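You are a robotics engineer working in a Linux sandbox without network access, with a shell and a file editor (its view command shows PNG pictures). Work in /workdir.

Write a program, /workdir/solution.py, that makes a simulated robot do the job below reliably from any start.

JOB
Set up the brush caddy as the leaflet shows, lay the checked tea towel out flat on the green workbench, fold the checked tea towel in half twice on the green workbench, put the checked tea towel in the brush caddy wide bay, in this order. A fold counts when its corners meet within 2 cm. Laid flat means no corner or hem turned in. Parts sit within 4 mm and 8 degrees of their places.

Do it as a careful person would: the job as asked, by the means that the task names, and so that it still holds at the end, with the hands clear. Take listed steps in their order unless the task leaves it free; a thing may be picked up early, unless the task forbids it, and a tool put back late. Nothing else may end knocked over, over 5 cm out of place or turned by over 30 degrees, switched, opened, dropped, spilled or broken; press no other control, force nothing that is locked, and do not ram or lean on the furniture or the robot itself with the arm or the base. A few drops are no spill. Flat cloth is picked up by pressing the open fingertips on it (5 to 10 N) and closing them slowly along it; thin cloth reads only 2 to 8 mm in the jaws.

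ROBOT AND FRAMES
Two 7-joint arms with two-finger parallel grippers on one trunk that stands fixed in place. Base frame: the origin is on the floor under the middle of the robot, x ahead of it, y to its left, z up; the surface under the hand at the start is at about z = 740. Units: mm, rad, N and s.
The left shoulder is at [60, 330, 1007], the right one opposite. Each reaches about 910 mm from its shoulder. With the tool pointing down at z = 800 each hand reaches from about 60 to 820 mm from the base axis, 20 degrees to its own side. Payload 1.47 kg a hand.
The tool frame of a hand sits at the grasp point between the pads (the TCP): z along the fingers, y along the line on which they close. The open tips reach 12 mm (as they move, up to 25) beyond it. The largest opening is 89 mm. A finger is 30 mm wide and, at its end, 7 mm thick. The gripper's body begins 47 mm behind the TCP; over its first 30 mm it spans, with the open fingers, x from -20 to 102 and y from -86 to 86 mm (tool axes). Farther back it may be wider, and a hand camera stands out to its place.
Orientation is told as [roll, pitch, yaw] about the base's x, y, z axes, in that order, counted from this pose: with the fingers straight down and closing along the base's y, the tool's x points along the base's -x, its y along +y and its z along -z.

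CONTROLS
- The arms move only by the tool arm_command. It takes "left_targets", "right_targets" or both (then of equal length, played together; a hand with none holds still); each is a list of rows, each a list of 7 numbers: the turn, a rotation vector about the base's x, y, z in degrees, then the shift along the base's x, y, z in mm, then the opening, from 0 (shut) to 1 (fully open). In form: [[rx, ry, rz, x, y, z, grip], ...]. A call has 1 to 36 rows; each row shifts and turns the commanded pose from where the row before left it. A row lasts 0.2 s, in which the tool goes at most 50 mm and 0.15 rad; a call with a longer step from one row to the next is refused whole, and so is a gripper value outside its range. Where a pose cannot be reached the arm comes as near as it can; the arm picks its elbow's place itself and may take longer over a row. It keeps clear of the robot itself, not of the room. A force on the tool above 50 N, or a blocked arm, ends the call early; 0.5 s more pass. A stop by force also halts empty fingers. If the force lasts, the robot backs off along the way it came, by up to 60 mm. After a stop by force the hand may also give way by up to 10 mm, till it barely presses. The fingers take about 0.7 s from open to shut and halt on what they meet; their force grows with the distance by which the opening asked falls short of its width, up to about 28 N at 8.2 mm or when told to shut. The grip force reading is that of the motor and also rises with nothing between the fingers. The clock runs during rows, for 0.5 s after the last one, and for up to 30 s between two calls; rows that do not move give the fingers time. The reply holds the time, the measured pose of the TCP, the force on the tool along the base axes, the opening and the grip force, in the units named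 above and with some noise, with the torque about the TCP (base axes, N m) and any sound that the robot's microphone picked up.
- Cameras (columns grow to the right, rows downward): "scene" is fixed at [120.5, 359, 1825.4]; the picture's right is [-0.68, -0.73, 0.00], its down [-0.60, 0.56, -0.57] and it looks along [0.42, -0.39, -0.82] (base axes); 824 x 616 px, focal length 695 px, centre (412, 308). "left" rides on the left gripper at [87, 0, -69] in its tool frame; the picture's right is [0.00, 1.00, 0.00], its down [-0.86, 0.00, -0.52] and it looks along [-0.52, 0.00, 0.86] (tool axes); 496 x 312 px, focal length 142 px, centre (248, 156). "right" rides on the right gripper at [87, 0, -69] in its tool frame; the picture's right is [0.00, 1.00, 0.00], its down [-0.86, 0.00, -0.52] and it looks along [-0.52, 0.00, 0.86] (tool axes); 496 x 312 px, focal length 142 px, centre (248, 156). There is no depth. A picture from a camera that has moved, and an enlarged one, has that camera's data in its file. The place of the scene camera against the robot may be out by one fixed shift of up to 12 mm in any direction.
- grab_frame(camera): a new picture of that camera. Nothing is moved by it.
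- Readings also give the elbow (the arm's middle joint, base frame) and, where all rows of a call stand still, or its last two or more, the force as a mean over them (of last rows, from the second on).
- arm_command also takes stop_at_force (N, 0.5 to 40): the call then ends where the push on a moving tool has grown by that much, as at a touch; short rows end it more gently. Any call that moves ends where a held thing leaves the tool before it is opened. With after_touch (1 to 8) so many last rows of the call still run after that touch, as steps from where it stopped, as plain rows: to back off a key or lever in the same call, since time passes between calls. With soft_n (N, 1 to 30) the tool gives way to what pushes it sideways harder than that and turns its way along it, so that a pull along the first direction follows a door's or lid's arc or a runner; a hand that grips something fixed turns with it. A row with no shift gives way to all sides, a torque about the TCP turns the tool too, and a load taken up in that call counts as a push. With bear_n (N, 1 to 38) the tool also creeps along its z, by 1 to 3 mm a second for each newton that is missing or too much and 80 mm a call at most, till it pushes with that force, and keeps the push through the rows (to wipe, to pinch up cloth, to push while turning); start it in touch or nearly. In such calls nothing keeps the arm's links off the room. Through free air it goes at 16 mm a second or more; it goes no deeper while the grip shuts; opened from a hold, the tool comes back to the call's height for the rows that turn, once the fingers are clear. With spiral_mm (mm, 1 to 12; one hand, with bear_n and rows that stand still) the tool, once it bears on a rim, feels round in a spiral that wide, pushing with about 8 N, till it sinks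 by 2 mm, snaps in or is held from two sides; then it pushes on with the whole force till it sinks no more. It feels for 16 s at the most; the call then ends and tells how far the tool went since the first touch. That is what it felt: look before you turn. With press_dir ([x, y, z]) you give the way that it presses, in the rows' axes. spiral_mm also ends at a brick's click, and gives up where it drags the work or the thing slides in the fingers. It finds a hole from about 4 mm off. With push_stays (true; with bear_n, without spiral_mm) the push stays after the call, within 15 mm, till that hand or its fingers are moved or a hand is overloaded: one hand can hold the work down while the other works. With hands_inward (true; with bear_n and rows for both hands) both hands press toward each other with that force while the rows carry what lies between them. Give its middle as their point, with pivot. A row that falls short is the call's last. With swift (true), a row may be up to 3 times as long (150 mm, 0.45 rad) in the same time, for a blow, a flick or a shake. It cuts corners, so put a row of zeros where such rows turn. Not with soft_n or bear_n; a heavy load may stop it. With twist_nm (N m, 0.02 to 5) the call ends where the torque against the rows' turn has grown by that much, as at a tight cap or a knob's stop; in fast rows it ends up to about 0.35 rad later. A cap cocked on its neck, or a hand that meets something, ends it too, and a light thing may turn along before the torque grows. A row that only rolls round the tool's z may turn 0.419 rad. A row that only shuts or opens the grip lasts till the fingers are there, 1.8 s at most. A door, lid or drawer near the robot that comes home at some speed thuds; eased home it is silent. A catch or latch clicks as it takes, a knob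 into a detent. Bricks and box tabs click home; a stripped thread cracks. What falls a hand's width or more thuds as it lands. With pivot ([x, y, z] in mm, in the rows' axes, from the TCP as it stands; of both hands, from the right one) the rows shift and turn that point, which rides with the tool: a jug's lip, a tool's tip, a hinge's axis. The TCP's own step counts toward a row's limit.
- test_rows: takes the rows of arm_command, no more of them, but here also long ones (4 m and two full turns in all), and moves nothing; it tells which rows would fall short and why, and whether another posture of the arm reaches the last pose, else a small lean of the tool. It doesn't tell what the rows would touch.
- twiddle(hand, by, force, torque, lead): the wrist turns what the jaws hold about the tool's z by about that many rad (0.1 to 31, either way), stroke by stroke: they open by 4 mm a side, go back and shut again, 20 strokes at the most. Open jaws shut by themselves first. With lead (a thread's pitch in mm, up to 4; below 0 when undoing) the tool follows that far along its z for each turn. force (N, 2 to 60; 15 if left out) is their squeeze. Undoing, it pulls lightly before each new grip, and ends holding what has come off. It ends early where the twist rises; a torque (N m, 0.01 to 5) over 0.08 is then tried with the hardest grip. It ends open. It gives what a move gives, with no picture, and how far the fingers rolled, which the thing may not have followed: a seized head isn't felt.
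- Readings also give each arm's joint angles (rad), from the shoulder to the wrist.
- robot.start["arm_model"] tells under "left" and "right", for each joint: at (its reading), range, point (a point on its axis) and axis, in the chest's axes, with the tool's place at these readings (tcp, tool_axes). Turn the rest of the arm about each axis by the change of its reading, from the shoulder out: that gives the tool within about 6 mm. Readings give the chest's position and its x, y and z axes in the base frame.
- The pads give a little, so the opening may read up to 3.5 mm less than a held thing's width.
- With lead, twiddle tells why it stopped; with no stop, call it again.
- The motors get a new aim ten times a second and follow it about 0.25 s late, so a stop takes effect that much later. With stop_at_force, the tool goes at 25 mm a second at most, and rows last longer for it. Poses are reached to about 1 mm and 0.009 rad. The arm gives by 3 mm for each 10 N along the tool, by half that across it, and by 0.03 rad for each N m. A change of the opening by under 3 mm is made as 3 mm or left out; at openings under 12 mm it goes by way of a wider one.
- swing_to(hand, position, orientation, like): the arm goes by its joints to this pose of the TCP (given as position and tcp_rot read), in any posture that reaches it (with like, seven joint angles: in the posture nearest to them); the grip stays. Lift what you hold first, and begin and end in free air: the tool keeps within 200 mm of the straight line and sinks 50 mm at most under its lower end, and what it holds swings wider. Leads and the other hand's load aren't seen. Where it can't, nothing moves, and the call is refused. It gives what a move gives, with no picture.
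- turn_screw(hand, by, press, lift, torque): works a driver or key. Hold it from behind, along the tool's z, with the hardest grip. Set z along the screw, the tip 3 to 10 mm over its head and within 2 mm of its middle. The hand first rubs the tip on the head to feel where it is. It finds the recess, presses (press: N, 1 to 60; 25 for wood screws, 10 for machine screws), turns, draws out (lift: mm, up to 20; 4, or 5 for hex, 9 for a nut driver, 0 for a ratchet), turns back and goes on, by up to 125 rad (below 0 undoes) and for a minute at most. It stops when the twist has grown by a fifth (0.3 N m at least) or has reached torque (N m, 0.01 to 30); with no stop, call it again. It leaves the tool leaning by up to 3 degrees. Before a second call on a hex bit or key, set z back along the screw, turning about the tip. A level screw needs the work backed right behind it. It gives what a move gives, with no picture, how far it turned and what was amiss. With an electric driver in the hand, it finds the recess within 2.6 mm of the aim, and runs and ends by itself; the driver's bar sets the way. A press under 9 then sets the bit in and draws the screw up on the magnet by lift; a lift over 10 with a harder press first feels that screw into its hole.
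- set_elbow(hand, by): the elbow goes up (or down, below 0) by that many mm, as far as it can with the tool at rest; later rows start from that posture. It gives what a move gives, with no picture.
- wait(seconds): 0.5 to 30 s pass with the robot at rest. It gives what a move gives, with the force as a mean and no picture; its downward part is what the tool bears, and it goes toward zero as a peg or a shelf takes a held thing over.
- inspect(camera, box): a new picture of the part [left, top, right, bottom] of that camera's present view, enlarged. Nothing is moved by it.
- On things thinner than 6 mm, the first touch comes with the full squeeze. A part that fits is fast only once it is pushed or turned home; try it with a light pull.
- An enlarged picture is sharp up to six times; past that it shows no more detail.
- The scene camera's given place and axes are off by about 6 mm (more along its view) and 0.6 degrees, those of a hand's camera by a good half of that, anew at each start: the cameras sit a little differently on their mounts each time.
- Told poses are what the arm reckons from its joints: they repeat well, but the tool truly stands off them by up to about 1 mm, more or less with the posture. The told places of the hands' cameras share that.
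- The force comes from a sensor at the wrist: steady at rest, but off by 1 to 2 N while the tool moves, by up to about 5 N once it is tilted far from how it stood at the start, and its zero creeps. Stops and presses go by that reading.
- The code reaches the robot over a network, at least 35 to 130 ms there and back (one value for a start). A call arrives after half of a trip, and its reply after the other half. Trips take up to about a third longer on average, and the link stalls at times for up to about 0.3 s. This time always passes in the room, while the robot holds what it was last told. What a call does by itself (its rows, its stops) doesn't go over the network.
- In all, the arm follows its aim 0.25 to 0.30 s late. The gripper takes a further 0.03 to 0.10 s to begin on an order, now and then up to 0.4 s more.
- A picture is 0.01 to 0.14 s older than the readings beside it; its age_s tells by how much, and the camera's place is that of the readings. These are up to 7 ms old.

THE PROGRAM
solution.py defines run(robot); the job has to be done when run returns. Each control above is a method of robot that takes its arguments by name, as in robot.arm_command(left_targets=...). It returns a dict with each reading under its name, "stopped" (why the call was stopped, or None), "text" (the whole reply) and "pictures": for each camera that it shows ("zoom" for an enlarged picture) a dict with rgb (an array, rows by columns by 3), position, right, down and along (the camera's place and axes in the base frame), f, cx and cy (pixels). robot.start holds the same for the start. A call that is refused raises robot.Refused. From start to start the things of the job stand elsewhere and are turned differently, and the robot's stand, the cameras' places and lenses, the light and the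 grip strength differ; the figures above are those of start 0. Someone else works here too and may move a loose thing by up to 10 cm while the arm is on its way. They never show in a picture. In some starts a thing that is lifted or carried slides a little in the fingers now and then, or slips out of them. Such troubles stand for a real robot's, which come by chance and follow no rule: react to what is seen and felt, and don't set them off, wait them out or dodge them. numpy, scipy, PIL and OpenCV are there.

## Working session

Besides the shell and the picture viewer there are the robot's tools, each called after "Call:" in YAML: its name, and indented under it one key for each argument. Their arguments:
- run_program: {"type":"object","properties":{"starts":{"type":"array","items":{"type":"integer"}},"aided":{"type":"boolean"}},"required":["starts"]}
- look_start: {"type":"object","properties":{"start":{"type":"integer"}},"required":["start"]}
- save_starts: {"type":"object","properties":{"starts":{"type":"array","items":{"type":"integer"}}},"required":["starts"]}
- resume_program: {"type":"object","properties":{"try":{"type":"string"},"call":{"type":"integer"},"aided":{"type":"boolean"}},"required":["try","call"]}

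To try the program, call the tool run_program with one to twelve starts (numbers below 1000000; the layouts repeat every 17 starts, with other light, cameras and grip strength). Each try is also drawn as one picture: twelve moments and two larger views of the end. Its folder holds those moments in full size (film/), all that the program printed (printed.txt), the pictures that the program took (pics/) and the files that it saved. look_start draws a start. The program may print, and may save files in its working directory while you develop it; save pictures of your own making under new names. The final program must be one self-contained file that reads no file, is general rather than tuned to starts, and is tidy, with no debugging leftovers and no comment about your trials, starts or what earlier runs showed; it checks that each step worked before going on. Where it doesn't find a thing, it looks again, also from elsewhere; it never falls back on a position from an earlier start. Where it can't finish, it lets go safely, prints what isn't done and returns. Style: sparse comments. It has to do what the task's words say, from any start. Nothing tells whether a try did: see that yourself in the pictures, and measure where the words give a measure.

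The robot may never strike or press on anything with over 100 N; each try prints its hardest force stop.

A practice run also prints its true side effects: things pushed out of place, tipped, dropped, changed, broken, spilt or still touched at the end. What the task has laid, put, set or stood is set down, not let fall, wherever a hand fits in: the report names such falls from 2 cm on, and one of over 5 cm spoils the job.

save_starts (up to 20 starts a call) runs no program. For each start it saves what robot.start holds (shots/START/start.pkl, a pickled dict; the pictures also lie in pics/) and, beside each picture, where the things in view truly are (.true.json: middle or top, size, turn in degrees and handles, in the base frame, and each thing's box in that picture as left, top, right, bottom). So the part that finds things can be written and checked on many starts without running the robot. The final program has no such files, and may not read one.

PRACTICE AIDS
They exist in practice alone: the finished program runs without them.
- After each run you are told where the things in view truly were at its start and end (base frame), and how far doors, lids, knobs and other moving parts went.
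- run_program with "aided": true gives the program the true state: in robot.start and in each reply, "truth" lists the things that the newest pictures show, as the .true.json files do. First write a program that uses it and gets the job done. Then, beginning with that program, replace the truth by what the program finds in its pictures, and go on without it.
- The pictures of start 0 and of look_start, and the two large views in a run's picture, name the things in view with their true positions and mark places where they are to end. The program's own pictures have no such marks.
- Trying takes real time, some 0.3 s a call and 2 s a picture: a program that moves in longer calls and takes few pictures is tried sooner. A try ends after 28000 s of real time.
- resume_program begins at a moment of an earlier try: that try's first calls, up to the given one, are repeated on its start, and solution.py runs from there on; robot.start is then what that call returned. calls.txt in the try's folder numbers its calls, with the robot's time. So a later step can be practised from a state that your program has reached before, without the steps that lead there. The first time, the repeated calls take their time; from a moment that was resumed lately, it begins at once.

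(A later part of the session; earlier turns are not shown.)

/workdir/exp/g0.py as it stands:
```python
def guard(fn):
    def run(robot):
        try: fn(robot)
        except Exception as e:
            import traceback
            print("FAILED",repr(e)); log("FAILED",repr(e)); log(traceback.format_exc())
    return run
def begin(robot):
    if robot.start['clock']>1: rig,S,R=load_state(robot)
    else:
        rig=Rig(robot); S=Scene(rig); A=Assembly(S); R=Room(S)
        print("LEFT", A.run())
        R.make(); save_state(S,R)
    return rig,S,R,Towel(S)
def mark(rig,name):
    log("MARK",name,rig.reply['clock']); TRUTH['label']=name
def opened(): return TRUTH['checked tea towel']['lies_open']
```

Call:
run_program:
  starts: [0,1,2,3,4,6,7,8,10,12,13,15]
  aided: true

```text
start 0: the program ran to its end; ended at 749 s after 484 calls; force stops 0; side effects: none; picture: runs/049_start0/film.png
truly, at the start (base frame, mm): brush caddy middle [373.0, -60.0, 760.0], turned -93.0 degrees; caddy handle middle [628.0, -101.0, 791.0], turned -89.0 degrees; red tube middle [538.0, 24.0, 783.0], turned -89.0 degrees; red stencil brush middle [593.0, -25.0, 811.0], turned -89.0 degrees; paste stick middle [549.0, -78.0, 787.0], turned -89.0 degrees; yellow tube middle [539.0, -26.0, 783.0], turned -89.0 degrees; yellow stencil brush middle [591.0, 75.0, 811.0], turned -89.0 degrees; paste stick middle [573.0, -131.0, 787.0], turned -131.0 degrees; blue tube middle [695.0, 72.0, 754.0], turned -91.0 degrees; blue stencil brush middle [592.0, 25.0, 811.0], turned -89.0 degrees; paste stick middle [555.0, -242.0, 752.0], turned -175.0 degrees; checked tea towel middle [547.0, -355.0, 762.0], its own corners [[506.0, -242.0, 741.0], [490.0, -346.0, 741.0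], [536.0, -460.0, 741.0], [560.0, -295.0, 748.0]], 20% lying open; green workbench top [648.0, -298.0, 740.0], turned -90.0 degrees; brush caddy wide bay top [376.0, -5.0, 748.0], turned -93.0 degrees; brush board middle [579.0, -50.0, 758.0], turned -89.0 degrees; small yellow t-shirt middle [519.0, 437.0, 772.0], its own corners (two of the hem, then the upper outer ends) [[428.0, 407.0, 746.0], [515.0, 399.0, 742.0], [593.0, 366.0, 743.0], [487.0, 532.0, 741.0]], the middle of its top edge [608.0, 483.0, 747.0], 23% lying open
truly, at the end (base frame, mm): brush caddy middle [374.0, -63.0, 760.0], turned -93.0 degrees; caddy handle middle [372.0, -109.0, 793.0], turned 177.0 degrees; red tube middle [431.0, -143.0, 785.0], turned 46.0 degrees; red stencil brush middle [432.0, -141.0, 827.0], turned -74.0 degrees; paste stick middle [308.0, -184.0, 789.0], turned -118.0 degrees; yellow tube middle [371.0, -139.0, 785.0], turned -13.0 degrees; yellow stencil brush middle [371.0, -139.0, 827.0], turned -119.0 degrees; paste stick middle [368.0, -188.0, 789.0], turned 139.0 degrees; blue tube middle [310.0, -136.0, 785.0], turned 139.0 degrees; blue stencil brush middle [310.0, -136.0, 827.0], turned -134.0 degrees; paste stick middle [426.0, -191.0, 789.0], turned 22.0 degrees; checked tea towel middle [373.0, -5.0, 759.0], its own corners [[445.0, -73.0, 755.0], [410.0, -49.0, 749.0], [419.0, -100.0, 749.0], [443.0, -63.0, 755.0]], 21% lying open; green workbench top [648.0, -298.0, 740.0], turned -90.0 degrees; brush caddy wide bay top [377.0, -8.0, 748.0], turned -93.0 degrees; small yellow t-shirt middle [519.0, 437.0, 772.0], its own corners (two of the hem, then the upper outer ends) [[428.0, 407.0, 746.0], [515.0, 399.0, 742.0], [593.0, 366.0, 743.0], [487.0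, 532.0, 741.0]], the middle of its top edge [608.0, 483.0, 747.0], 23% lying open; brush board middle [580.0, -51.0, 758.0], turned -89.0 degrees
LEFT []

start 1: the program ran to its end; ended at 820 s after 506 calls; force stops 0; side effects: none; picture: runs/049_start1/film.png
truly, at the start (base frame, mm): brush caddy middle [334.0, -55.0, 760.0], turned -93.0 degrees; caddy handle middle [581.0, -160.0, 791.0], turned -90.0 degrees; red tube middle [493.0, -33.0, 783.0], turned -90.0 degrees; red stencil brush middle [547.0, -83.0, 811.0], turned -90.0 degrees; paste stick middle [503.0, -136.0, 787.0], turned -90.0 degrees; yellow tube middle [493.0, -83.0, 783.0], turned -90.0 degrees; yellow stencil brush middle [547.0, 17.0, 811.0], turned -90.0 degrees; paste stick middle [547.0, -209.0, 787.0], turned -32.0 degrees; blue tube middle [627.0, 70.0, 754.0], turned -51.0 degrees; blue stencil brush middle [547.0, -33.0, 811.0], turned -90.0 degrees; paste stick middle [527.0, -301.0, 752.0], turned -179.0 degrees; checked tea towel middle [369.0, -456.0, 766.0], its own corners [[366.0, -346.0, 741.0], [330.0, -458.0, 742.0], [370.0, -567.0, 741.0], [374.0, -387.0, 781.0]], 18% lying open; green workbench top [598.0, -348.0, 740.0], turned -90.0 degrees; brush caddy wide bay top [337.0, 0.0, 748.0], turned -93.0 degrees; small yellow t-shirt middle [469.0, 387.0, 772.0], its own corners (two of the hem, then the upper outer ends) [[378.0, 357.0, 746.0], [465.0, 349.0, 742.0], [543.0, 316.0, 743.0], [437.0, 482.0, 741.0]], the middle of its top edge [558.0, 433.0, 747.0], 23% lying open; brush board middle [533.0, -108.0, 758.0], turned -90.0 degrees
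truly, at the end (base frame, mm): brush caddy middle [333.0, -56.0, 760.0], turned -93.0 degrees; caddy handle middle [331.0, -102.0, 793.0], turned 177.0 degrees; red tube middle [388.0, -135.0, 785.0], turned 45.0 degrees; red stencil brush middle [388.0, -137.0, 827.0], turned -71.0 degrees; paste stick middle [266.0, -179.0, 789.0], turned -120.0 degrees; yellow tube middle [329.0, -132.0, 785.0], turned -15.0 degrees; yellow stencil brush middle [328.0, -133.0, 827.0], turned -121.0 degrees; paste stick middle [387.0, -184.0, 789.0], turned -108.0 degrees; blue tube middle [268.0, -129.0, 785.0], turned -148.0 degrees; blue stencil brush middle [269.0, -130.0, 827.0], turned -105.0 degrees; paste stick middle [328.0, -181.0, 789.0], turned 2.0 degrees; checked tea towel middle [329.0, 5.0, 757.0], its own corners [[387.0, -81.0, 756.0], [366.0, -71.0, 750.0], [400.0, -49.0, 750.0], [390.0, -59.0, 765.0]], 25% lying open; green workbench top [598.0, -348.0, 740.0], turned -90.0 degrees; brush caddy wide bay top [335.0, -1.0, 748.0], turned -93.0 degrees; small yellow t-shirt middle [469.0, 387.0, 772.0], its own corners (two of the hem, then the upper outer ends) [[378.0, 357.0, 746.0], [465.0, 349.0, 742.0], [543.0, 316.0, 743.0], [437.0, 482.0, 741.0]], the middle of its top edge [558.0, 433.0, 747.0], 23% lying open; brush board middle [533.0, -109.0, 758.0], turned -90.0 degrees
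LEFT []

start 2: the program ran to its end; ended at 771 s after 489 calls; force stops 0; side effects: none; picture: runs/049_start2/film.png
truly, at the start (base frame, mm): brush caddy middle [332.0, -84.0, 760.0], turned -94.0 degrees; caddy handle middle [583.0, -126.0, 791.0], turned -88.0 degrees; red tube middle [491.0, -3.0, 783.0], turned -88.0 degrees; red stencil brush middle [546.0, -51.0, 811.0], turned -88.0 degrees; paste stick middle [515.0, -102.0, 787.0], turned -134.0 degrees; yellow tube middle [492.0, -53.0, 783.0], turned -88.0 degrees; yellow stencil brush middle [543.0, 49.0, 811.0], turned -88.0 degrees; paste stick middle [506.0, -157.0, 787.0], turned -88.0 degrees; blue tube middle [647.0, 35.0, 754.0], turned -89.0 degrees; blue stencil brush middle [545.0, -1.0, 811.0], turned -88.0 degrees; paste stick middle [473.0, -315.0, 781.0], turned -117.0 degrees; checked tea towel middle [397.0, -476.0, 761.0], its own corners [[375.0, -360.0, 741.0], [356.0, -478.0, 741.0], [386.0, -593.0, 741.0], [409.0, -405.0, 761.0]], 20% lying open; green workbench top [598.0, -348.0, 740.0], turned -90.0 degrees; brush caddy wide bay top [336.0, -29.0, 748.0], turned -94.0 degrees; caddy leaflet middle [734.0, -432.0, 873.0], turned -86.0 degrees; brush board middle [533.0, -76.0, 758.0], turned -88.0 degrees
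truly, at the end (base frame, mm): brush caddy middle [331.0, -84.0, 760.0], turned -94.0 degrees; caddy handle middle [327.0, -129.0, 793.0], turned 176.0 degrees; red tube middle [384.0, -158.0, 788.0], turned 47.0 degrees; red stencil brush middle [383.0, -146.0, 826.0], turned -88.0 degrees; paste stick middle [261.0, -203.0, 789.0], turned -151.0 degrees; yellow tube middle [326.0, -160.0, 785.0], turned 0.0 degrees; yellow stencil brush middle [327.0, -161.0, 827.0], turned -118.0 degrees; paste stick middle [322.0, -209.0, 789.0], turned -119.0 degrees; blue tube middle [265.0, -155.0, 785.0], turned -78.0 degrees; blue stencil brush middle [267.0, -155.0, 827.0], turned -104.0 degrees; paste stick middle [382.0, -214.0, 789.0], turned 167.0 degrees; checked tea towel middle [350.0, 11.0, 767.0], its own corners [[461.0, -8.0, 741.0], [434.0, 33.0, 762.0], [323.0, 19.0, 751.0], [277.0, -76.0, 753.0]], 20% lying open; green workbench top [598.0, -348.0, 740.0], turned -90.0 degrees; brush caddy wide bay top [336.0, -29.0, 748.0], turned -94.0 degrees; small yellow t-shirt middle [469.0, 387.0, 772.0], its own corners (two of the hem, then the upper outer ends) [[378.0, 357.0, 746.0], [465.0, 349.0, 742.0], [543.0, 316.0, 743.0], [437.0, 482.0, 741.0]], the middle of its top edge [558.0, 433.0, 747.0], 23% lying open; brush board middle [535.0, -75.0, 758.0], turned -88.0 degrees
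LEFT []

start 3: the program ran to its end; ended at 847 s after 535 calls; force stops 0; side effects: none; picture: runs/049_start3/film.png
truly, at the start (base frame, mm): brush caddy middle [335.0, -114.0, 760.0], turned -89.0 degrees; caddy handle middle [578.0, -140.0, 791.0], turned -93.0 degrees; red tube middle [496.0, -10.0, 783.0], turned -93.0 degrees; red stencil brush middle [548.0, -62.0, 811.0], turned -93.0 degrees; paste stick middle [597.0, 36.0, 787.0], turned 62.0 degrees; yellow tube middle [494.0, -60.0, 783.0], turned -93.0 degrees; yellow stencil brush middle [552.0, 38.0, 811.0], turned -93.0 degrees; paste stick middle [533.0, -120.0, 787.0], turned 26.0 degrees; blue tube middle [533.0, -229.0, 783.0], turned 145.0 degrees; blue stencil brush middle [550.0, -12.0, 811.0], turned -93.0 degrees; paste stick middle [473.0, -302.0, 781.0], turned 68.0 degrees; checked tea towel middle [395.0, -482.0, 762.0], its own corners [[369.0, -366.0, 741.0], [351.0, -477.0, 741.0], [389.0, -580.0, 741.0], [406.0, -409.0, 747.0]], 18% lying open; green workbench top [598.0, -348.0, 740.0], turned -90.0 degrees; brush caddy wide bay top [334.0, -59.0, 748.0], turned -89.0 degrees; brush board middle [533.0, -86.0, 758.0], turned -93.0 degrees; small yellow t-shirt middle [469.0, 387.0, 772.0], its own corners (two of the hem, then the upper outer ends) [[378.0, 357.0, 746.0], [465.0, 349.0, 742.0], [543.0, 316.0, 743.0], [437.0, 482.0, 741.0]], the middle of its top edge [558.0, 433.0, 747.0], 23% lying open
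truly, at the end (base frame, mm): brush caddy middle [336.0, 18.0, 760.0], turned -89.0 degrees; caddy handle middle [338.0, -28.0, 793.0], turned -179.0 degrees; red tube middle [398.0, -57.0, 785.0], turned 43.0 degrees; red stencil brush middle [398.0, -56.0, 827.0], turned -78.0 degrees; paste stick middle [279.0, -109.0, 789.0], turned 17.0 degrees; yellow tube middle [337.0, -58.0, 785.0], turned -16.0 degrees; yellow stencil brush middle [338.0, -61.0, 827.0], turned -122.0 degrees; paste stick middle [339.0, -108.0, 789.0], turned -79.0 degrees; blue tube middle [278.0, -59.0, 785.0], turned 160.0 degrees; blue stencil brush middle [277.0, -61.0, 827.0], turned -107.0 degrees; paste stick middle [400.0, -107.0, 789.0], turned 8.0 degrees; checked tea towel middle [390.0, -460.0, 751.0], its own corners [[353.0, -249.0, 744.0], [467.0, -501.0, 743.0], [447.0, -653.0, 746.0], [411.0, -449.0, 743.0]], 33% lying open; green workbench top [598.0, -348.0, 740.0], turned -90.0 degrees; brush caddy wide bay top [335.0, 73.0, 748.0], turned -89.0 degrees; brush board middle [525.0, -37.0, 758.0], turned -91.0 degrees; caddy leaflet middle [761.0, -262.0, 873.0], turned -80.0 degrees
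LEFT []

start 4: the program ran to its end; ended at 886 s after 557 calls; force stops 0; side effects: none; picture: runs/049_start4/film.png
truly, at the start (base frame, mm): brush caddy middle [385.0, -44.0, 760.0], turned -87.0 degrees; caddy handle middle [638.0, -50.0, 791.0], turned -91.0 degrees; red tube middle [553.0, 78.0, 783.0], turned -91.0 degrees; red stencil brush middle [606.0, 27.0, 811.0], turned -91.0 degrees; paste stick middle [567.0, -82.0, 787.0], turned 87.0 degrees; yellow tube middle [552.0, 28.0, 783.0], turned -91.0 degrees; yellow stencil brush middle [608.0, 127.0, 811.0], turned -91.0 degrees; paste stick middle [598.0, -132.0, 787.0], turned -86.0 degrees; blue tube middle [652.0, 114.0, 783.0], turned -35.0 degrees; blue stencil brush middle [607.0, 77.0, 811.0], turned -91.0 degrees; paste stick middle [546.0, -270.0, 781.0], turned -51.0 degrees; checked tea towel middle [530.0, -431.0, 764.0], its own corners [[520.0, -322.0, 741.0], [489.0, -436.0, 741.0], [532.0, -534.0, 741.0], [507.0, -369.0, 771.0]], 16% lying open; green workbench top [648.0, -248.0, 740.0], turned -90.0 degrees; brush caddy wide bay top [383.0, 11.0, 748.0], turned -87.0 degrees; brush board middle [592.0, 3.0, 758.0], turned -91.0 degrees; small yellow t-shirt middle [519.0, 487.0, 772.0], its own corners (two of the hem, then the upper outer ends) [[428.0, 457.0, 746.0], [515.0, 449.0, 742.0], [593.0, 416.0, 743.0], [487.0, 582.0, 741.0]], the middle of its top edge [608.0, 533.0, 747.0], 23% lying open
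truly, at the end (base frame, mm): brush caddy middle [386.0, 20.0, 760.0], turned -87.0 degrees; caddy handle middle [388.0, -27.0, 793.0], turned -177.0 degrees; red tube middle [449.0, -53.0, 785.0], turned 44.0 degrees; red stencil brush middle [449.0, -53.0, 827.0], turned -76.0 degrees; paste stick middle [331.0, -108.0, 789.0], turned 57.0 degrees; yellow tube middle [390.0, -56.0, 785.0], turned -16.0 degrees; yellow stencil brush middle [389.0, -56.0, 827.0], turned -136.0 degrees; paste stick middle [452.0, -102.0, 789.0], turned -161.0 degrees; blue tube middle [330.0, -60.0, 785.0], turned -95.0 degrees; blue stencil brush middle [330.0, -60.0, 827.0], turned -136.0 degrees; paste stick middle [392.0, -104.0, 789.0], turned -125.0 degrees; checked tea towel middle [408.0, -430.0, 746.0], its own corners [[272.0, -285.0, 749.0], [512.0, -284.0, 754.0], [540.0, -584.0, 741.0], [277.0, -581.0, 742.0]], 83% lying open; green workbench top [648.0, -248.0, 740.0], turned -90.0 degrees; brush caddy wide bay top [383.0, 75.0, 748.0], turned -87.0 degrees; brush board middle [592.0, 3.0, 758.0], turned -91.0 degrees
Looking again: the handle does not go in.
LEFT []

start 6: the program ran to its end; ended at 976 s after 585 calls; force stops 0; side effects: none; picture: runs/049_start6/film.png
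truly, at the start (base frame, mm): brush caddy middle [344.0, -123.0, 760.0], turned -94.0 degrees; caddy handle middle [595.0, -183.0, 791.0], turned -87.0 degrees; red tube middle [500.0, -61.0, 783.0], turned -87.0 degrees; red stencil brush middle [557.0, -108.0, 811.0], turned -87.0 degrees; paste stick middle [505.0, -157.0, 787.0], turned -67.0 degrees; yellow tube middle [503.0, -111.0, 783.0], turned -87.0 degrees; yellow stencil brush middle [551.0, -8.0, 811.0], turned -87.0 degrees; paste stick middle [588.0, -4.0, 787.0], turned 82.0 degrees; blue tube middle [497.0, -11.0, 783.0], turned -87.0 degrees; blue stencil brush middle [554.0, -58.0, 811.0], turned -87.0 degrees; paste stick middle [496.0, -329.0, 781.0], turned -145.0 degrees; checked tea towel middle [468.0, -423.0, 764.0], its own corners [[427.0, -321.0, 741.0], [417.0, -426.0, 741.0], [457.0, -519.0, 741.0], [458.0, -352.0, 766.0]], 18% lying open; green workbench top [598.0, -348.0, 740.0], turned -90.0 degrees; brush caddy wide bay top [347.0, -68.0, 748.0], turned -94.0 degrees; brush board middle [544.0, -133.0, 758.0], turned -87.0 degrees; small yellow t-shirt middle [469.0, 387.0, 772.0], its own corners (two of the hem, then the upper outer ends) [[378.0, 357.0, 746.0], [465.0, 349.0, 742.0], [543.0, 316.0, 743.0], [437.0, 482.0, 741.0]], the middle of its top edge [558.0, 433.0, 747.0], 23% lying open
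truly, at the end (base frame, mm): brush caddy middle [345.0, -121.0, 760.0], turned -94.0 degrees; caddy handle middle [343.0, -167.0, 793.0], turned 176.0 degrees; red tube middle [401.0, -201.0, 785.0], turned 48.0 degrees; red stencil brush middle [400.0, -201.0, 827.0], turned -102.0 degrees; paste stick middle [336.0, -245.0, 789.0], turned -157.0 degrees; yellow tube middle [340.0, -197.0, 785.0], turned -11.0 degrees; yellow stencil brush middle [339.0, -198.0, 827.0], turned -117.0 degrees; paste stick middle [277.0, -243.0, 789.0], turned 37.0 degrees; blue tube middle [281.0, -193.0, 785.0], turned -177.0 degrees; blue stencil brush middle [280.0, -194.0, 827.0], turned -102.0 degrees; paste stick middle [397.0, -249.0, 789.0], turned 140.0 degrees; checked tea towel middle [352.0, -65.0, 757.0], its own corners [[410.0, -137.0, 763.0], [411.0, -136.0, 756.0], [407.0, -162.0, 753.0], [402.0, -144.0, 750.0]], 24% lying open; green workbench top [598.0, -348.0, 740.0], turned -90.0 degrees; brush caddy wide bay top [349.0, -66.0, 748.0], turned -94.0 degrees; small yellow t-shirt middle [469.0, 387.0, 772.0], its own corners (two of the hem, then the upper outer ends) [[378.0, 357.0, 746.0], [465.0, 349.0, 742.0], [543.0, 316.0, 743.0], [437.0, 482.0, 741.0]], the middle of its top edge [558.0, 433.0, 747.0], 23% lying open; brush board middle [547.0, -132.0, 758.0], turned -89.0 degrees
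LEFT []

start 7: the program ran to its end; ended at 845 s after 502 calls; force stops 0; side effects: none; picture: runs/049_start7/film.png
truly, at the start (base frame, mm): brush caddy middle [371.0, -101.0, 761.0], turned -92.0 degrees; caddy handle middle [633.0, -92.0, 791.0], turned -88.0 degrees; red tube middle [637.0, 95.0, 783.0], turned -5.0 degrees; red stencil brush middle [596.0, -16.0, 811.0], turned -88.0 degrees; paste stick middle [529.0, -88.0, 787.0], turned -86.0 degrees; yellow tube middle [542.0, -18.0, 783.0], turned -88.0 degrees; yellow stencil brush middle [592.0, 84.0, 811.0], turned -88.0 degrees; paste stick middle [597.0, -88.0, 787.0], turned 92.0 degrees; blue tube middle [538.0, 82.0, 783.0], turned -88.0 degrees; blue stencil brush middle [594.0, 34.0, 811.0], turned -88.0 degrees; paste stick middle [543.0, -276.0, 781.0], turned 168.0 degrees; checked tea towel middle [437.0, -359.0, 763.0], its own corners [[466.0, -254.0, 740.0], [408.0, -361.0, 741.0], [436.0, -459.0, 741.0], [380.0, -380.0, 753.0]], 16% lying open; green workbench top [648.0, -298.0, 740.0], turned -90.0 degrees; brush caddy wide bay top [373.0, -46.0, 749.0], turned -92.0 degrees; small yellow t-shirt middle [519.0, 437.0, 772.0], its own corners (two of the hem, then the upper outer ends) [[428.0, 407.0, 746.0], [515.0, 398.0, 742.0], [594.0, 366.0, 743.0], [487.0, 532.0, 741.0]], the middle of its top edge [608.0, 483.0, 747.0], 23% lying open; brush board middle [583.0, -41.0, 758.0], turned -88.0 degrees
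truly, at the end (base frame, mm): brush caddy middle [371.0, 17.0, 760.0], turned -92.0 degrees; caddy handle middle [369.0, -29.0, 793.0], turned 178.0 degrees; red tube middle [429.0, -60.0, 785.0], turned -49.0 degrees; red stencil brush middle [425.0, -60.0, 827.0], turned -103.0 degrees; paste stick middle [308.0, -106.0, 789.0], turned -116.0 degrees; yellow tube middle [369.0, -59.0, 785.0], turned 31.0 degrees; yellow stencil brush middle [369.0, -58.0, 827.0], turned -118.0 degrees; paste stick middle [426.0, -109.0, 789.0], turned 18.0 degrees; blue tube middle [309.0, -57.0, 785.0], turned 33.0 degrees; blue stencil brush middle [310.0, -57.0, 827.0], turned -103.0 degrees; paste stick middle [368.0, -107.0, 789.0], turned 92.0 degrees; checked tea towel middle [442.0, -401.0, 742.0], its own corners [[590.0, -556.0, 746.0], [607.0, -267.0, 741.0], [294.0, -241.0, 746.0], [277.0, -536.0, 741.0]], 98% lying open; green workbench top [648.0, -298.0, 740.0], turned -90.0 degrees; brush caddy wide bay top [373.0, 72.0, 748.0], turned -92.0 degrees; brush board middle [583.0, -41.0, 758.0], turned -88.0 degrees
LEFT []

start 8: the program ran to its end; ended at 854 s after 530 calls; force stops 0; side effects: none; picture: runs/049_start8/film.png
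truly, at the start (base frame, mm): brush caddy middle [382.0, -82.0, 760.0], turned -86.0 degrees; caddy handle middle [631.0, -110.0, 791.0], turned -90.0 degrees; red tube middle [543.0, 17.0, 783.0], turned -90.0 degrees; red stencil brush middle [597.0, -33.0, 811.0], turned -90.0 degrees; paste stick middle [589.0, -85.0, 787.0], turned 156.0 degrees; yellow tube middle [543.0, -33.0, 783.0], turned -90.0 degrees; yellow stencil brush middle [597.0, 67.0, 811.0], turned -90.0 degrees; paste stick middle [553.0, -138.0, 787.0], turned -90.0 degrees; blue tube middle [703.0, 74.0, 754.0], turned -96.0 degrees; blue stencil brush middle [597.0, 17.0, 811.0], turned -90.0 degrees; paste stick middle [567.0, -261.0, 781.0], turned 5.0 degrees; checked tea towel middle [468.0, -439.0, 761.0], its own corners [[432.0, -319.0, 741.0], [421.0, -436.0, 741.0], [453.0, -550.0, 741.0], [480.0, -382.0, 742.0]], 20% lying open; green workbench top [648.0, -298.0, 740.0], turned -90.0 degrees; brush caddy wide bay top [379.0, -27.0, 748.0], turned -86.0 degrees; small yellow t-shirt middle [519.0, 437.0, 772.0], its own corners (two of the hem, then the upper outer ends) [[428.0, 407.0, 746.0], [515.0, 399.0, 742.0], [593.0, 366.0, 743.0], [487.0, 532.0, 741.0]], the middle of its top edge [608.0, 483.0, 747.0], 23% lying open; brush board middle [583.0, -58.0, 758.0], turned -90.0 degrees
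truly, at the end (base frame, mm): brush caddy middle [380.0, 19.0, 760.0], turned -87.0 degrees; caddy handle middle [382.0, -28.0, 793.0], turned -177.0 degrees; red tube middle [444.0, -55.0, 785.0], turned 137.0 degrees; red stencil brush middle [440.0, -55.0, 827.0], turned -75.0 degrees; paste stick middle [326.0, -108.0, 789.0], turned 81.0 degrees; yellow tube middle [384.0, -57.0, 785.0], turned -14.0 degrees; yellow stencil brush middle [382.0, -53.0, 827.0], turned -120.0 degrees; paste stick middle [448.0, -102.0, 789.0], turned -165.0 degrees; blue tube middle [324.0, -60.0, 785.0], turned -145.0 degrees; blue stencil brush middle [321.0, -57.0, 827.0], turned -106.0 degrees; paste stick middle [386.0, -106.0, 789.0], turned -85.0 degrees; checked tea towel middle [441.0, -388.0, 742.0], its own corners [[536.0, -546.0, 745.0], [562.0, -254.0, 741.0], [304.0, -222.0, 741.0], [306.0, -495.0, 741.0]], 89% lying open; green workbench top [648.0, -298.0, 740.0], turned -90.0 degrees; brush caddy wide bay top [377.0, 73.0, 748.0], turned -87.0 degrees; brush board middle [583.0, -41.0, 758.0], turned -90.0 degrees
LEFT []

start 10: the program ran to its end; ended at 884 s after 550 calls; force stops 0; side effects: none; picture: runs/049_start10/film.png
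truly, at the start (base frame, mm): brush caddy middle [330.0, -152.0, 760.0], turned -88.0 degrees; caddy handle middle [581.0, -210.0, 791.0], turned -90.0 degrees; red tube middle [540.0, -183.0, 783.0], turned -33.0 degrees; red stencil brush middle [547.0, -133.0, 811.0], turned -90.0 degrees; paste stick middle [586.0, -17.0, 787.0], turned 156.0 degrees; yellow tube middle [652.0, -35.0, 754.0], turned 95.0 degrees; yellow stencil brush middle [547.0, -33.0, 811.0], turned -90.0 degrees; paste stick middle [503.0, -238.0, 787.0], turned -90.0 degrees; blue tube middle [493.0, -33.0, 783.0], turned -90.0 degrees; blue stencil brush middle [547.0, -83.0, 811.0], turned -90.0 degrees; paste stick middle [517.0, -416.0, 781.0], turned 28.0 degrees; checked tea towel middle [475.0, -541.0, 763.0], its own corners [[434.0, -424.0, 741.0], [423.0, -546.0, 741.0], [454.0, -649.0, 743.0], [475.0, -495.0, 777.0]], 21% lying open; green workbench top [598.0, -398.0, 740.0], turned -90.0 degrees; brush caddy wide bay top [327.0, -97.0, 748.0], turned -88.0 degrees; brush board middle [533.0, -158.0, 758.0], turned -90.0 degrees; small yellow t-shirt middle [469.0, 337.0, 772.0], its own corners (two of the hem, then the upper outer ends) [[378.0, 307.0, 746.0], [465.0, 299.0, 742.0], [543.0, 266.0, 743.0], [437.0, 432.0, 741.0]], the middle of its top edge [558.0, 383.0, 747.0], 23% lying open
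truly, at the end (base frame, mm): brush caddy middle [329.0, 18.0, 760.0], turned -88.0 degrees; caddy handle middle [331.0, -28.0, 793.0], turned -178.0 degrees; red tube middle [392.0, -56.0, 785.0], turned 131.0 degrees; red stencil brush middle [392.0, -57.0, 827.0], turned -90.0 degrees; paste stick middle [273.0, -110.0, 789.0], turned 112.0 degrees; yellow tube middle [331.0, -59.0, 785.0], turned 125.0 degrees; yellow stencil brush middle [332.0, -58.0, 827.0], turned -105.0 degrees; paste stick middle [392.0, -104.0, 789.0], turned -165.0 degrees; blue tube middle [272.0, -61.0, 785.0], turned 21.0 degrees; blue stencil brush middle [270.0, -60.0, 827.0], turned -120.0 degrees; paste stick middle [332.0, -108.0, 789.0], turned -32.0 degrees; checked tea towel middle [436.0, -400.0, 743.0], its own corners [[299.0, -235.0, 741.0], [313.0, -508.0, 752.0], [572.0, -567.0, 741.0], [562.0, -293.0, 742.0]], 89% lying open; green workbench top [598.0, -398.0, 740.0], turned -90.0 degrees; brush caddy wide bay top [326.0, 73.0, 748.0], turned -88.0 degrees; caddy leaflet middle [745.0, -431.0, 873.0], turned -82.0 degrees; brush board middle [533.0, -37.0, 758.0], turned -88.0 degrees
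LEFT []

start 12: the program ran to its end; ended at 630 s after 423 calls; force stops 0; side effects: none; picture: runs/049_start12/film.png
truly, at the start (base frame, mm): brush caddy middle [326.0, 20.0, 760.0], turned -90.0 degrees; caddy handle middle [574.0, -73.0, 791.0], turned -89.0 degrees; red tube middle [522.0, -38.0, 783.0], turned 165.0 degrees; red stencil brush middle [539.0, 3.0, 811.0], turned -89.0 degrees; paste stick middle [516.0, -97.0, 787.0], turned 75.0 degrees; yellow tube middle [577.0, 118.0, 783.0], turned 94.0 degrees; yellow stencil brush middle [538.0, 103.0, 811.0], turned -89.0 degrees; paste stick middle [539.0, -162.0, 787.0], turned 27.0 degrees; blue tube middle [514.0, 183.0, 754.0], turned 177.0 degrees; blue stencil brush middle [538.0, 53.0, 811.0], turned -89.0 degrees; paste stick middle [450.0, -208.0, 781.0], turned -74.0 degrees; checked tea towel middle [430.0, -387.0, 764.0], its own corners [[405.0, -275.0, 741.0], [386.0, -383.0, 741.0], [425.0, -487.0, 741.0], [416.0, -331.0, 779.0]], 18% lying open; green workbench top [598.0, -248.0, 740.0], turned -90.0 degrees; brush caddy wide bay top [326.0, 75.0, 748.0], turned -90.0 degrees; small yellow t-shirt middle [469.0, 487.0, 772.0], its own corners (two of the hem, then the upper outer ends) [[378.0, 457.0, 746.0], [465.0, 448.0, 742.0], [544.0, 416.0, 743.0], [437.0, 582.0, 741.0]], the middle of its top edge [558.0, 533.0, 747.0], 23% lying open; brush board middle [525.0, -22.0, 758.0], turned -89.0 degrees
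truly, at the end (base frame, mm): brush caddy middle [325.0, 18.0, 760.0], turned -90.0 degrees; caddy handle middle [326.0, -28.0, 793.0], turned 180.0 degrees; red tube middle [384.0, -59.0, 785.0], turned -150.0 degrees; red stencil brush middle [385.0, -57.0, 827.0], turned -104.0 degrees; paste stick middle [263.0, -106.0, 789.0], turned 45.0 degrees; yellow tube middle [324.0, -58.0, 785.0], turned 49.0 degrees; yellow stencil brush middle [324.0, -57.0, 827.0], turned -119.0 degrees; paste stick middle [385.0, -107.0, 789.0], turned -63.0 degrees; blue tube middle [264.0, -58.0, 785.0], turned 159.0 degrees; blue stencil brush middle [265.0, -58.0, 827.0], turned -104.0 degrees; paste stick middle [324.0, -106.0, 789.0], turned -89.0 degrees; checked tea towel middle [330.0, 77.0, 757.0], its own corners [[401.0, 18.0, 768.0], [398.0, 16.0, 749.0], [385.0, -14.0, 756.0], [381.0, -3.0, 749.0]], 24% lying open; green workbench top [598.0, -248.0, 740.0], turned -90.0 degrees; brush caddy wide bay top [325.0, 73.0, 748.0], turned -90.0 degrees; small yellow t-shirt middle [469.0, 487.0, 772.0], its own corners (two of the hem, then the upper outer ends) [[378.0, 457.0, 746.0], [465.0, 448.0, 742.0], [544.0, 416.0, 743.0], [437.0, 582.0, 741.0]], the middle of its top edge [558.0, 533.0, 747.0], 23% lying open; brush board middle [526.0, -23.0, 758.0], turned -89.0 degrees
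LEFT []

start 13: the program ran to its end; ended at 772 s after 479 calls; force stops 0; side effects: none; picture: runs/049_start13/film.png
truly, at the start (base frame, mm): brush caddy middle [430.0, -126.0, 760.0], turned 87.0 degrees; caddy handle middle [681.0, -160.0, 791.0], turned -90.0 degrees; red tube middle [593.0, -33.0, 783.0], turned -90.0 degrees; red stencil brush middle [647.0, -83.0, 811.0], turned -90.0 degrees; paste stick middle [576.0, -111.0, 787.0], turned -172.0 degrees; yellow tube middle [647.0, -231.0, 783.0], turned -91.0 degrees; yellow stencil brush middle [647.0, 17.0, 811.0], turned -90.0 degrees; paste stick middle [581.0, -224.0, 787.0], turned 119.0 degrees; blue tube middle [593.0, 17.0, 783.0], turned -90.0 degrees; blue stencil brush middle [647.0, -33.0, 811.0], turned -90.0 degrees; paste stick middle [603.0, -383.0, 781.0], turned 27.0 degrees; checked tea towel middle [566.0, -444.0, 762.0], its own corners [[559.0, -327.0, 741.0], [524.0, -436.0, 741.0], [550.0, -545.0, 741.0], [552.0, -392.0, 774.0]], 18% lying open; green workbench top [698.0, -348.0, 740.0], turned -90.0 degrees; brush caddy wide bay top [427.0, -181.0, 748.0], turned 87.0 degrees; brush board middle [633.0, -108.0, 758.0], turned -90.0 degrees; small yellow t-shirt middle [569.0, 387.0, 772.0], its own corners (two of the hem, then the upper outer ends) [[478.0, 357.0, 746.0], [565.0, 349.0, 742.0], [643.0, 316.0, 743.0], [537.0, 482.0, 741.0]], the middle of its top edge [658.0, 433.0, 747.0], 23% lying open
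truly, at the end (base frame, mm): brush caddy middle [431.0, -126.0, 760.0], turned 87.0 degrees; caddy handle middle [434.0, -80.0, 793.0], turned 177.0 degrees; red tube middle [375.0, -47.0, 785.0], turned 46.0 degrees; red stencil brush middle [373.0, -47.0, 827.0], turned -60.0 degrees; paste stick middle [377.0, 3.0, 789.0], turned -127.0 degrees; yellow tube middle [435.0, -49.0, 785.0], turned -61.0 degrees; yellow stencil brush middle [433.0, -50.0, 827.0], turned -105.0 degrees; paste stick middle [498.0, -5.0, 789.0], turned 164.0 degrees; blue tube middle [495.0, -52.0, 785.0], turned 180.0 degrees; blue stencil brush middle [494.0, -52.0, 827.0], turned -74.0 degrees; paste stick middle [437.0, -1.0, 789.0], turned 101.0 degrees; checked tea towel middle [455.0, -188.0, 763.0], its own corners [[530.0, -235.0, 741.0], [360.0, -231.0, 754.0], [431.0, -198.0, 749.0], [480.0, -278.0, 766.0]], 29% lying open; green workbench top [698.0, -348.0, 740.0], turned -90.0 degrees; brush caddy wide bay top [429.0, -181.0, 748.0], turned 87.0 degrees; brush board middle [630.0, -107.0, 758.0], turned -90.0 degrees; small yellow t-shirt middle [569.0, 387.0, 772.0], its own corners (two of the hem, then the upper outer ends) [[478.0, 357.0, 746.0], [565.0, 349.0, 742.0], [643.0, 316.0, 743.0], [537.0, 482.0, 741.0]], the middle of its top edge [658.0, 433.0, 747.0], 23% lying open
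LEFT []

start 15: the program ran to its end; ended at 837 s after 517 calls; force stops 0; side effects: none; picture: runs/049_start15/film.png
truly, at the start (base frame, mm): brush caddy middle [335.0, -107.0, 760.0], turned -85.0 degrees; caddy handle middle [581.0, -210.0, 791.0], turned -90.0 degrees; red tube middle [493.0, -83.0, 783.0], turned -90.0 degrees; red stencil brush middle [547.0, -133.0, 811.0], turned -90.0 degrees; paste stick middle [503.0, -186.0, 787.0], turned -90.0 degrees; yellow tube middle [493.0, -133.0, 783.0], turned -90.0 degrees; yellow stencil brush middle [547.0, -33.0, 811.0], turned -90.0 degrees; paste stick middle [526.0, -267.0, 787.0], turned -132.0 degrees; blue tube middle [493.0, -33.0, 783.0], turned -90.0 degrees; blue stencil brush middle [547.0, -83.0, 811.0], turned -90.0 degrees; paste stick middle [491.0, -461.0, 781.0], turned -45.0 degrees; checked tea towel middle [427.0, -458.0, 767.0], its own corners [[428.0, -340.0, 741.0], [414.0, -465.0, 741.0], [470.0, -546.0, 741.0], [354.0, -422.0, 743.0]], 19% lying open; green workbench top [598.0, -398.0, 740.0], turned -90.0 degrees; brush caddy wide bay top [330.0, -53.0, 748.0], turned -85.0 degrees; caddy leaflet middle [754.0, -270.0, 873.0], turned -102.0 degrees; small yellow t-shirt middle [469.0, 337.0, 772.0], its own corners (two of the hem, then the upper outer ends) [[378.0, 307.0, 746.0], [465.0, 299.0, 742.0], [543.0, 266.0, 743.0], [437.0, 432.0, 741.0]], the middle of its top edge [558.0, 383.0, 747.0], 23% lying open
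truly, at the end (base frame, mm): brush caddy middle [334.0, 23.0, 760.0], turned -85.0 degrees; caddy handle middle [338.0, -23.0, 793.0], turned -175.0 degrees; red tube middle [400.0, -48.0, 785.0], turned 46.0 degrees; red stencil brush middle [402.0, -47.0, 827.0], turned -75.0 degrees; paste stick middle [284.0, -105.0, 789.0], turned -165.0 degrees; yellow tube middle [340.0, -54.0, 785.0], turned -15.0 degrees; yellow stencil brush middle [338.0, -52.0, 827.0], turned -120.0 degrees; paste stick middle [343.0, -102.0, 789.0], turned 138.0 degrees; blue tube middle [281.0, -58.0, 785.0], turned -180.0 degrees; blue stencil brush middle [281.0, -59.0, 827.0], turned -105.0 degrees; paste stick middle [405.0, -97.0, 789.0], turned -90.0 degrees; checked tea towel middle [372.0, -452.0, 750.0], its own corners [[387.0, -666.0, 741.0], [352.0, -433.0, 747.0], [305.0, -247.0, 759.0], [380.0, -437.0, 746.0]], 36% lying open; green workbench top [598.0, -398.0, 740.0], turned -90.0 degrees; brush caddy wide bay top [330.0, 77.0, 748.0], turned -85.0 degrees; brush board middle [532.0, -41.0, 758.0], turned -90.0 degrees; caddy leaflet middle [754.0, -270.0, 873.0], turned -102.0 degrees
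LEFT []
```

```bash
cd /workdir; ls; wc -l src/*.py exp/g0.py exp/g3.py
```

```text
build.py
cl.sh
devlib.py
exp
last.sh
lastn.sh
mock.py
mock2.py
montage.py
pics
r.sh
rows.py
runs
seats.py
seq.py
shots
solution.py
src
start0
t_kin.py
tmp
tops.py
tops.sh
    73 src/00_head.py
    65 src/01_dev.py
   143 src/05_view.py
    62 src/10_kin.py
   235 src/20_motion.py
    98 src/30_seen.py
   304 src/35_things.py
    71 src/40_vantage.py
   130 src/45_scene.py
   134 src/50_grasp.py
   287 src/55_assembly.py
    74 src/57_room.py
   161 src/60_towel_seen.py
   333 src/70_towel.py
    17 exp/g0.py
    50 exp/g3.py
  2237 total
```

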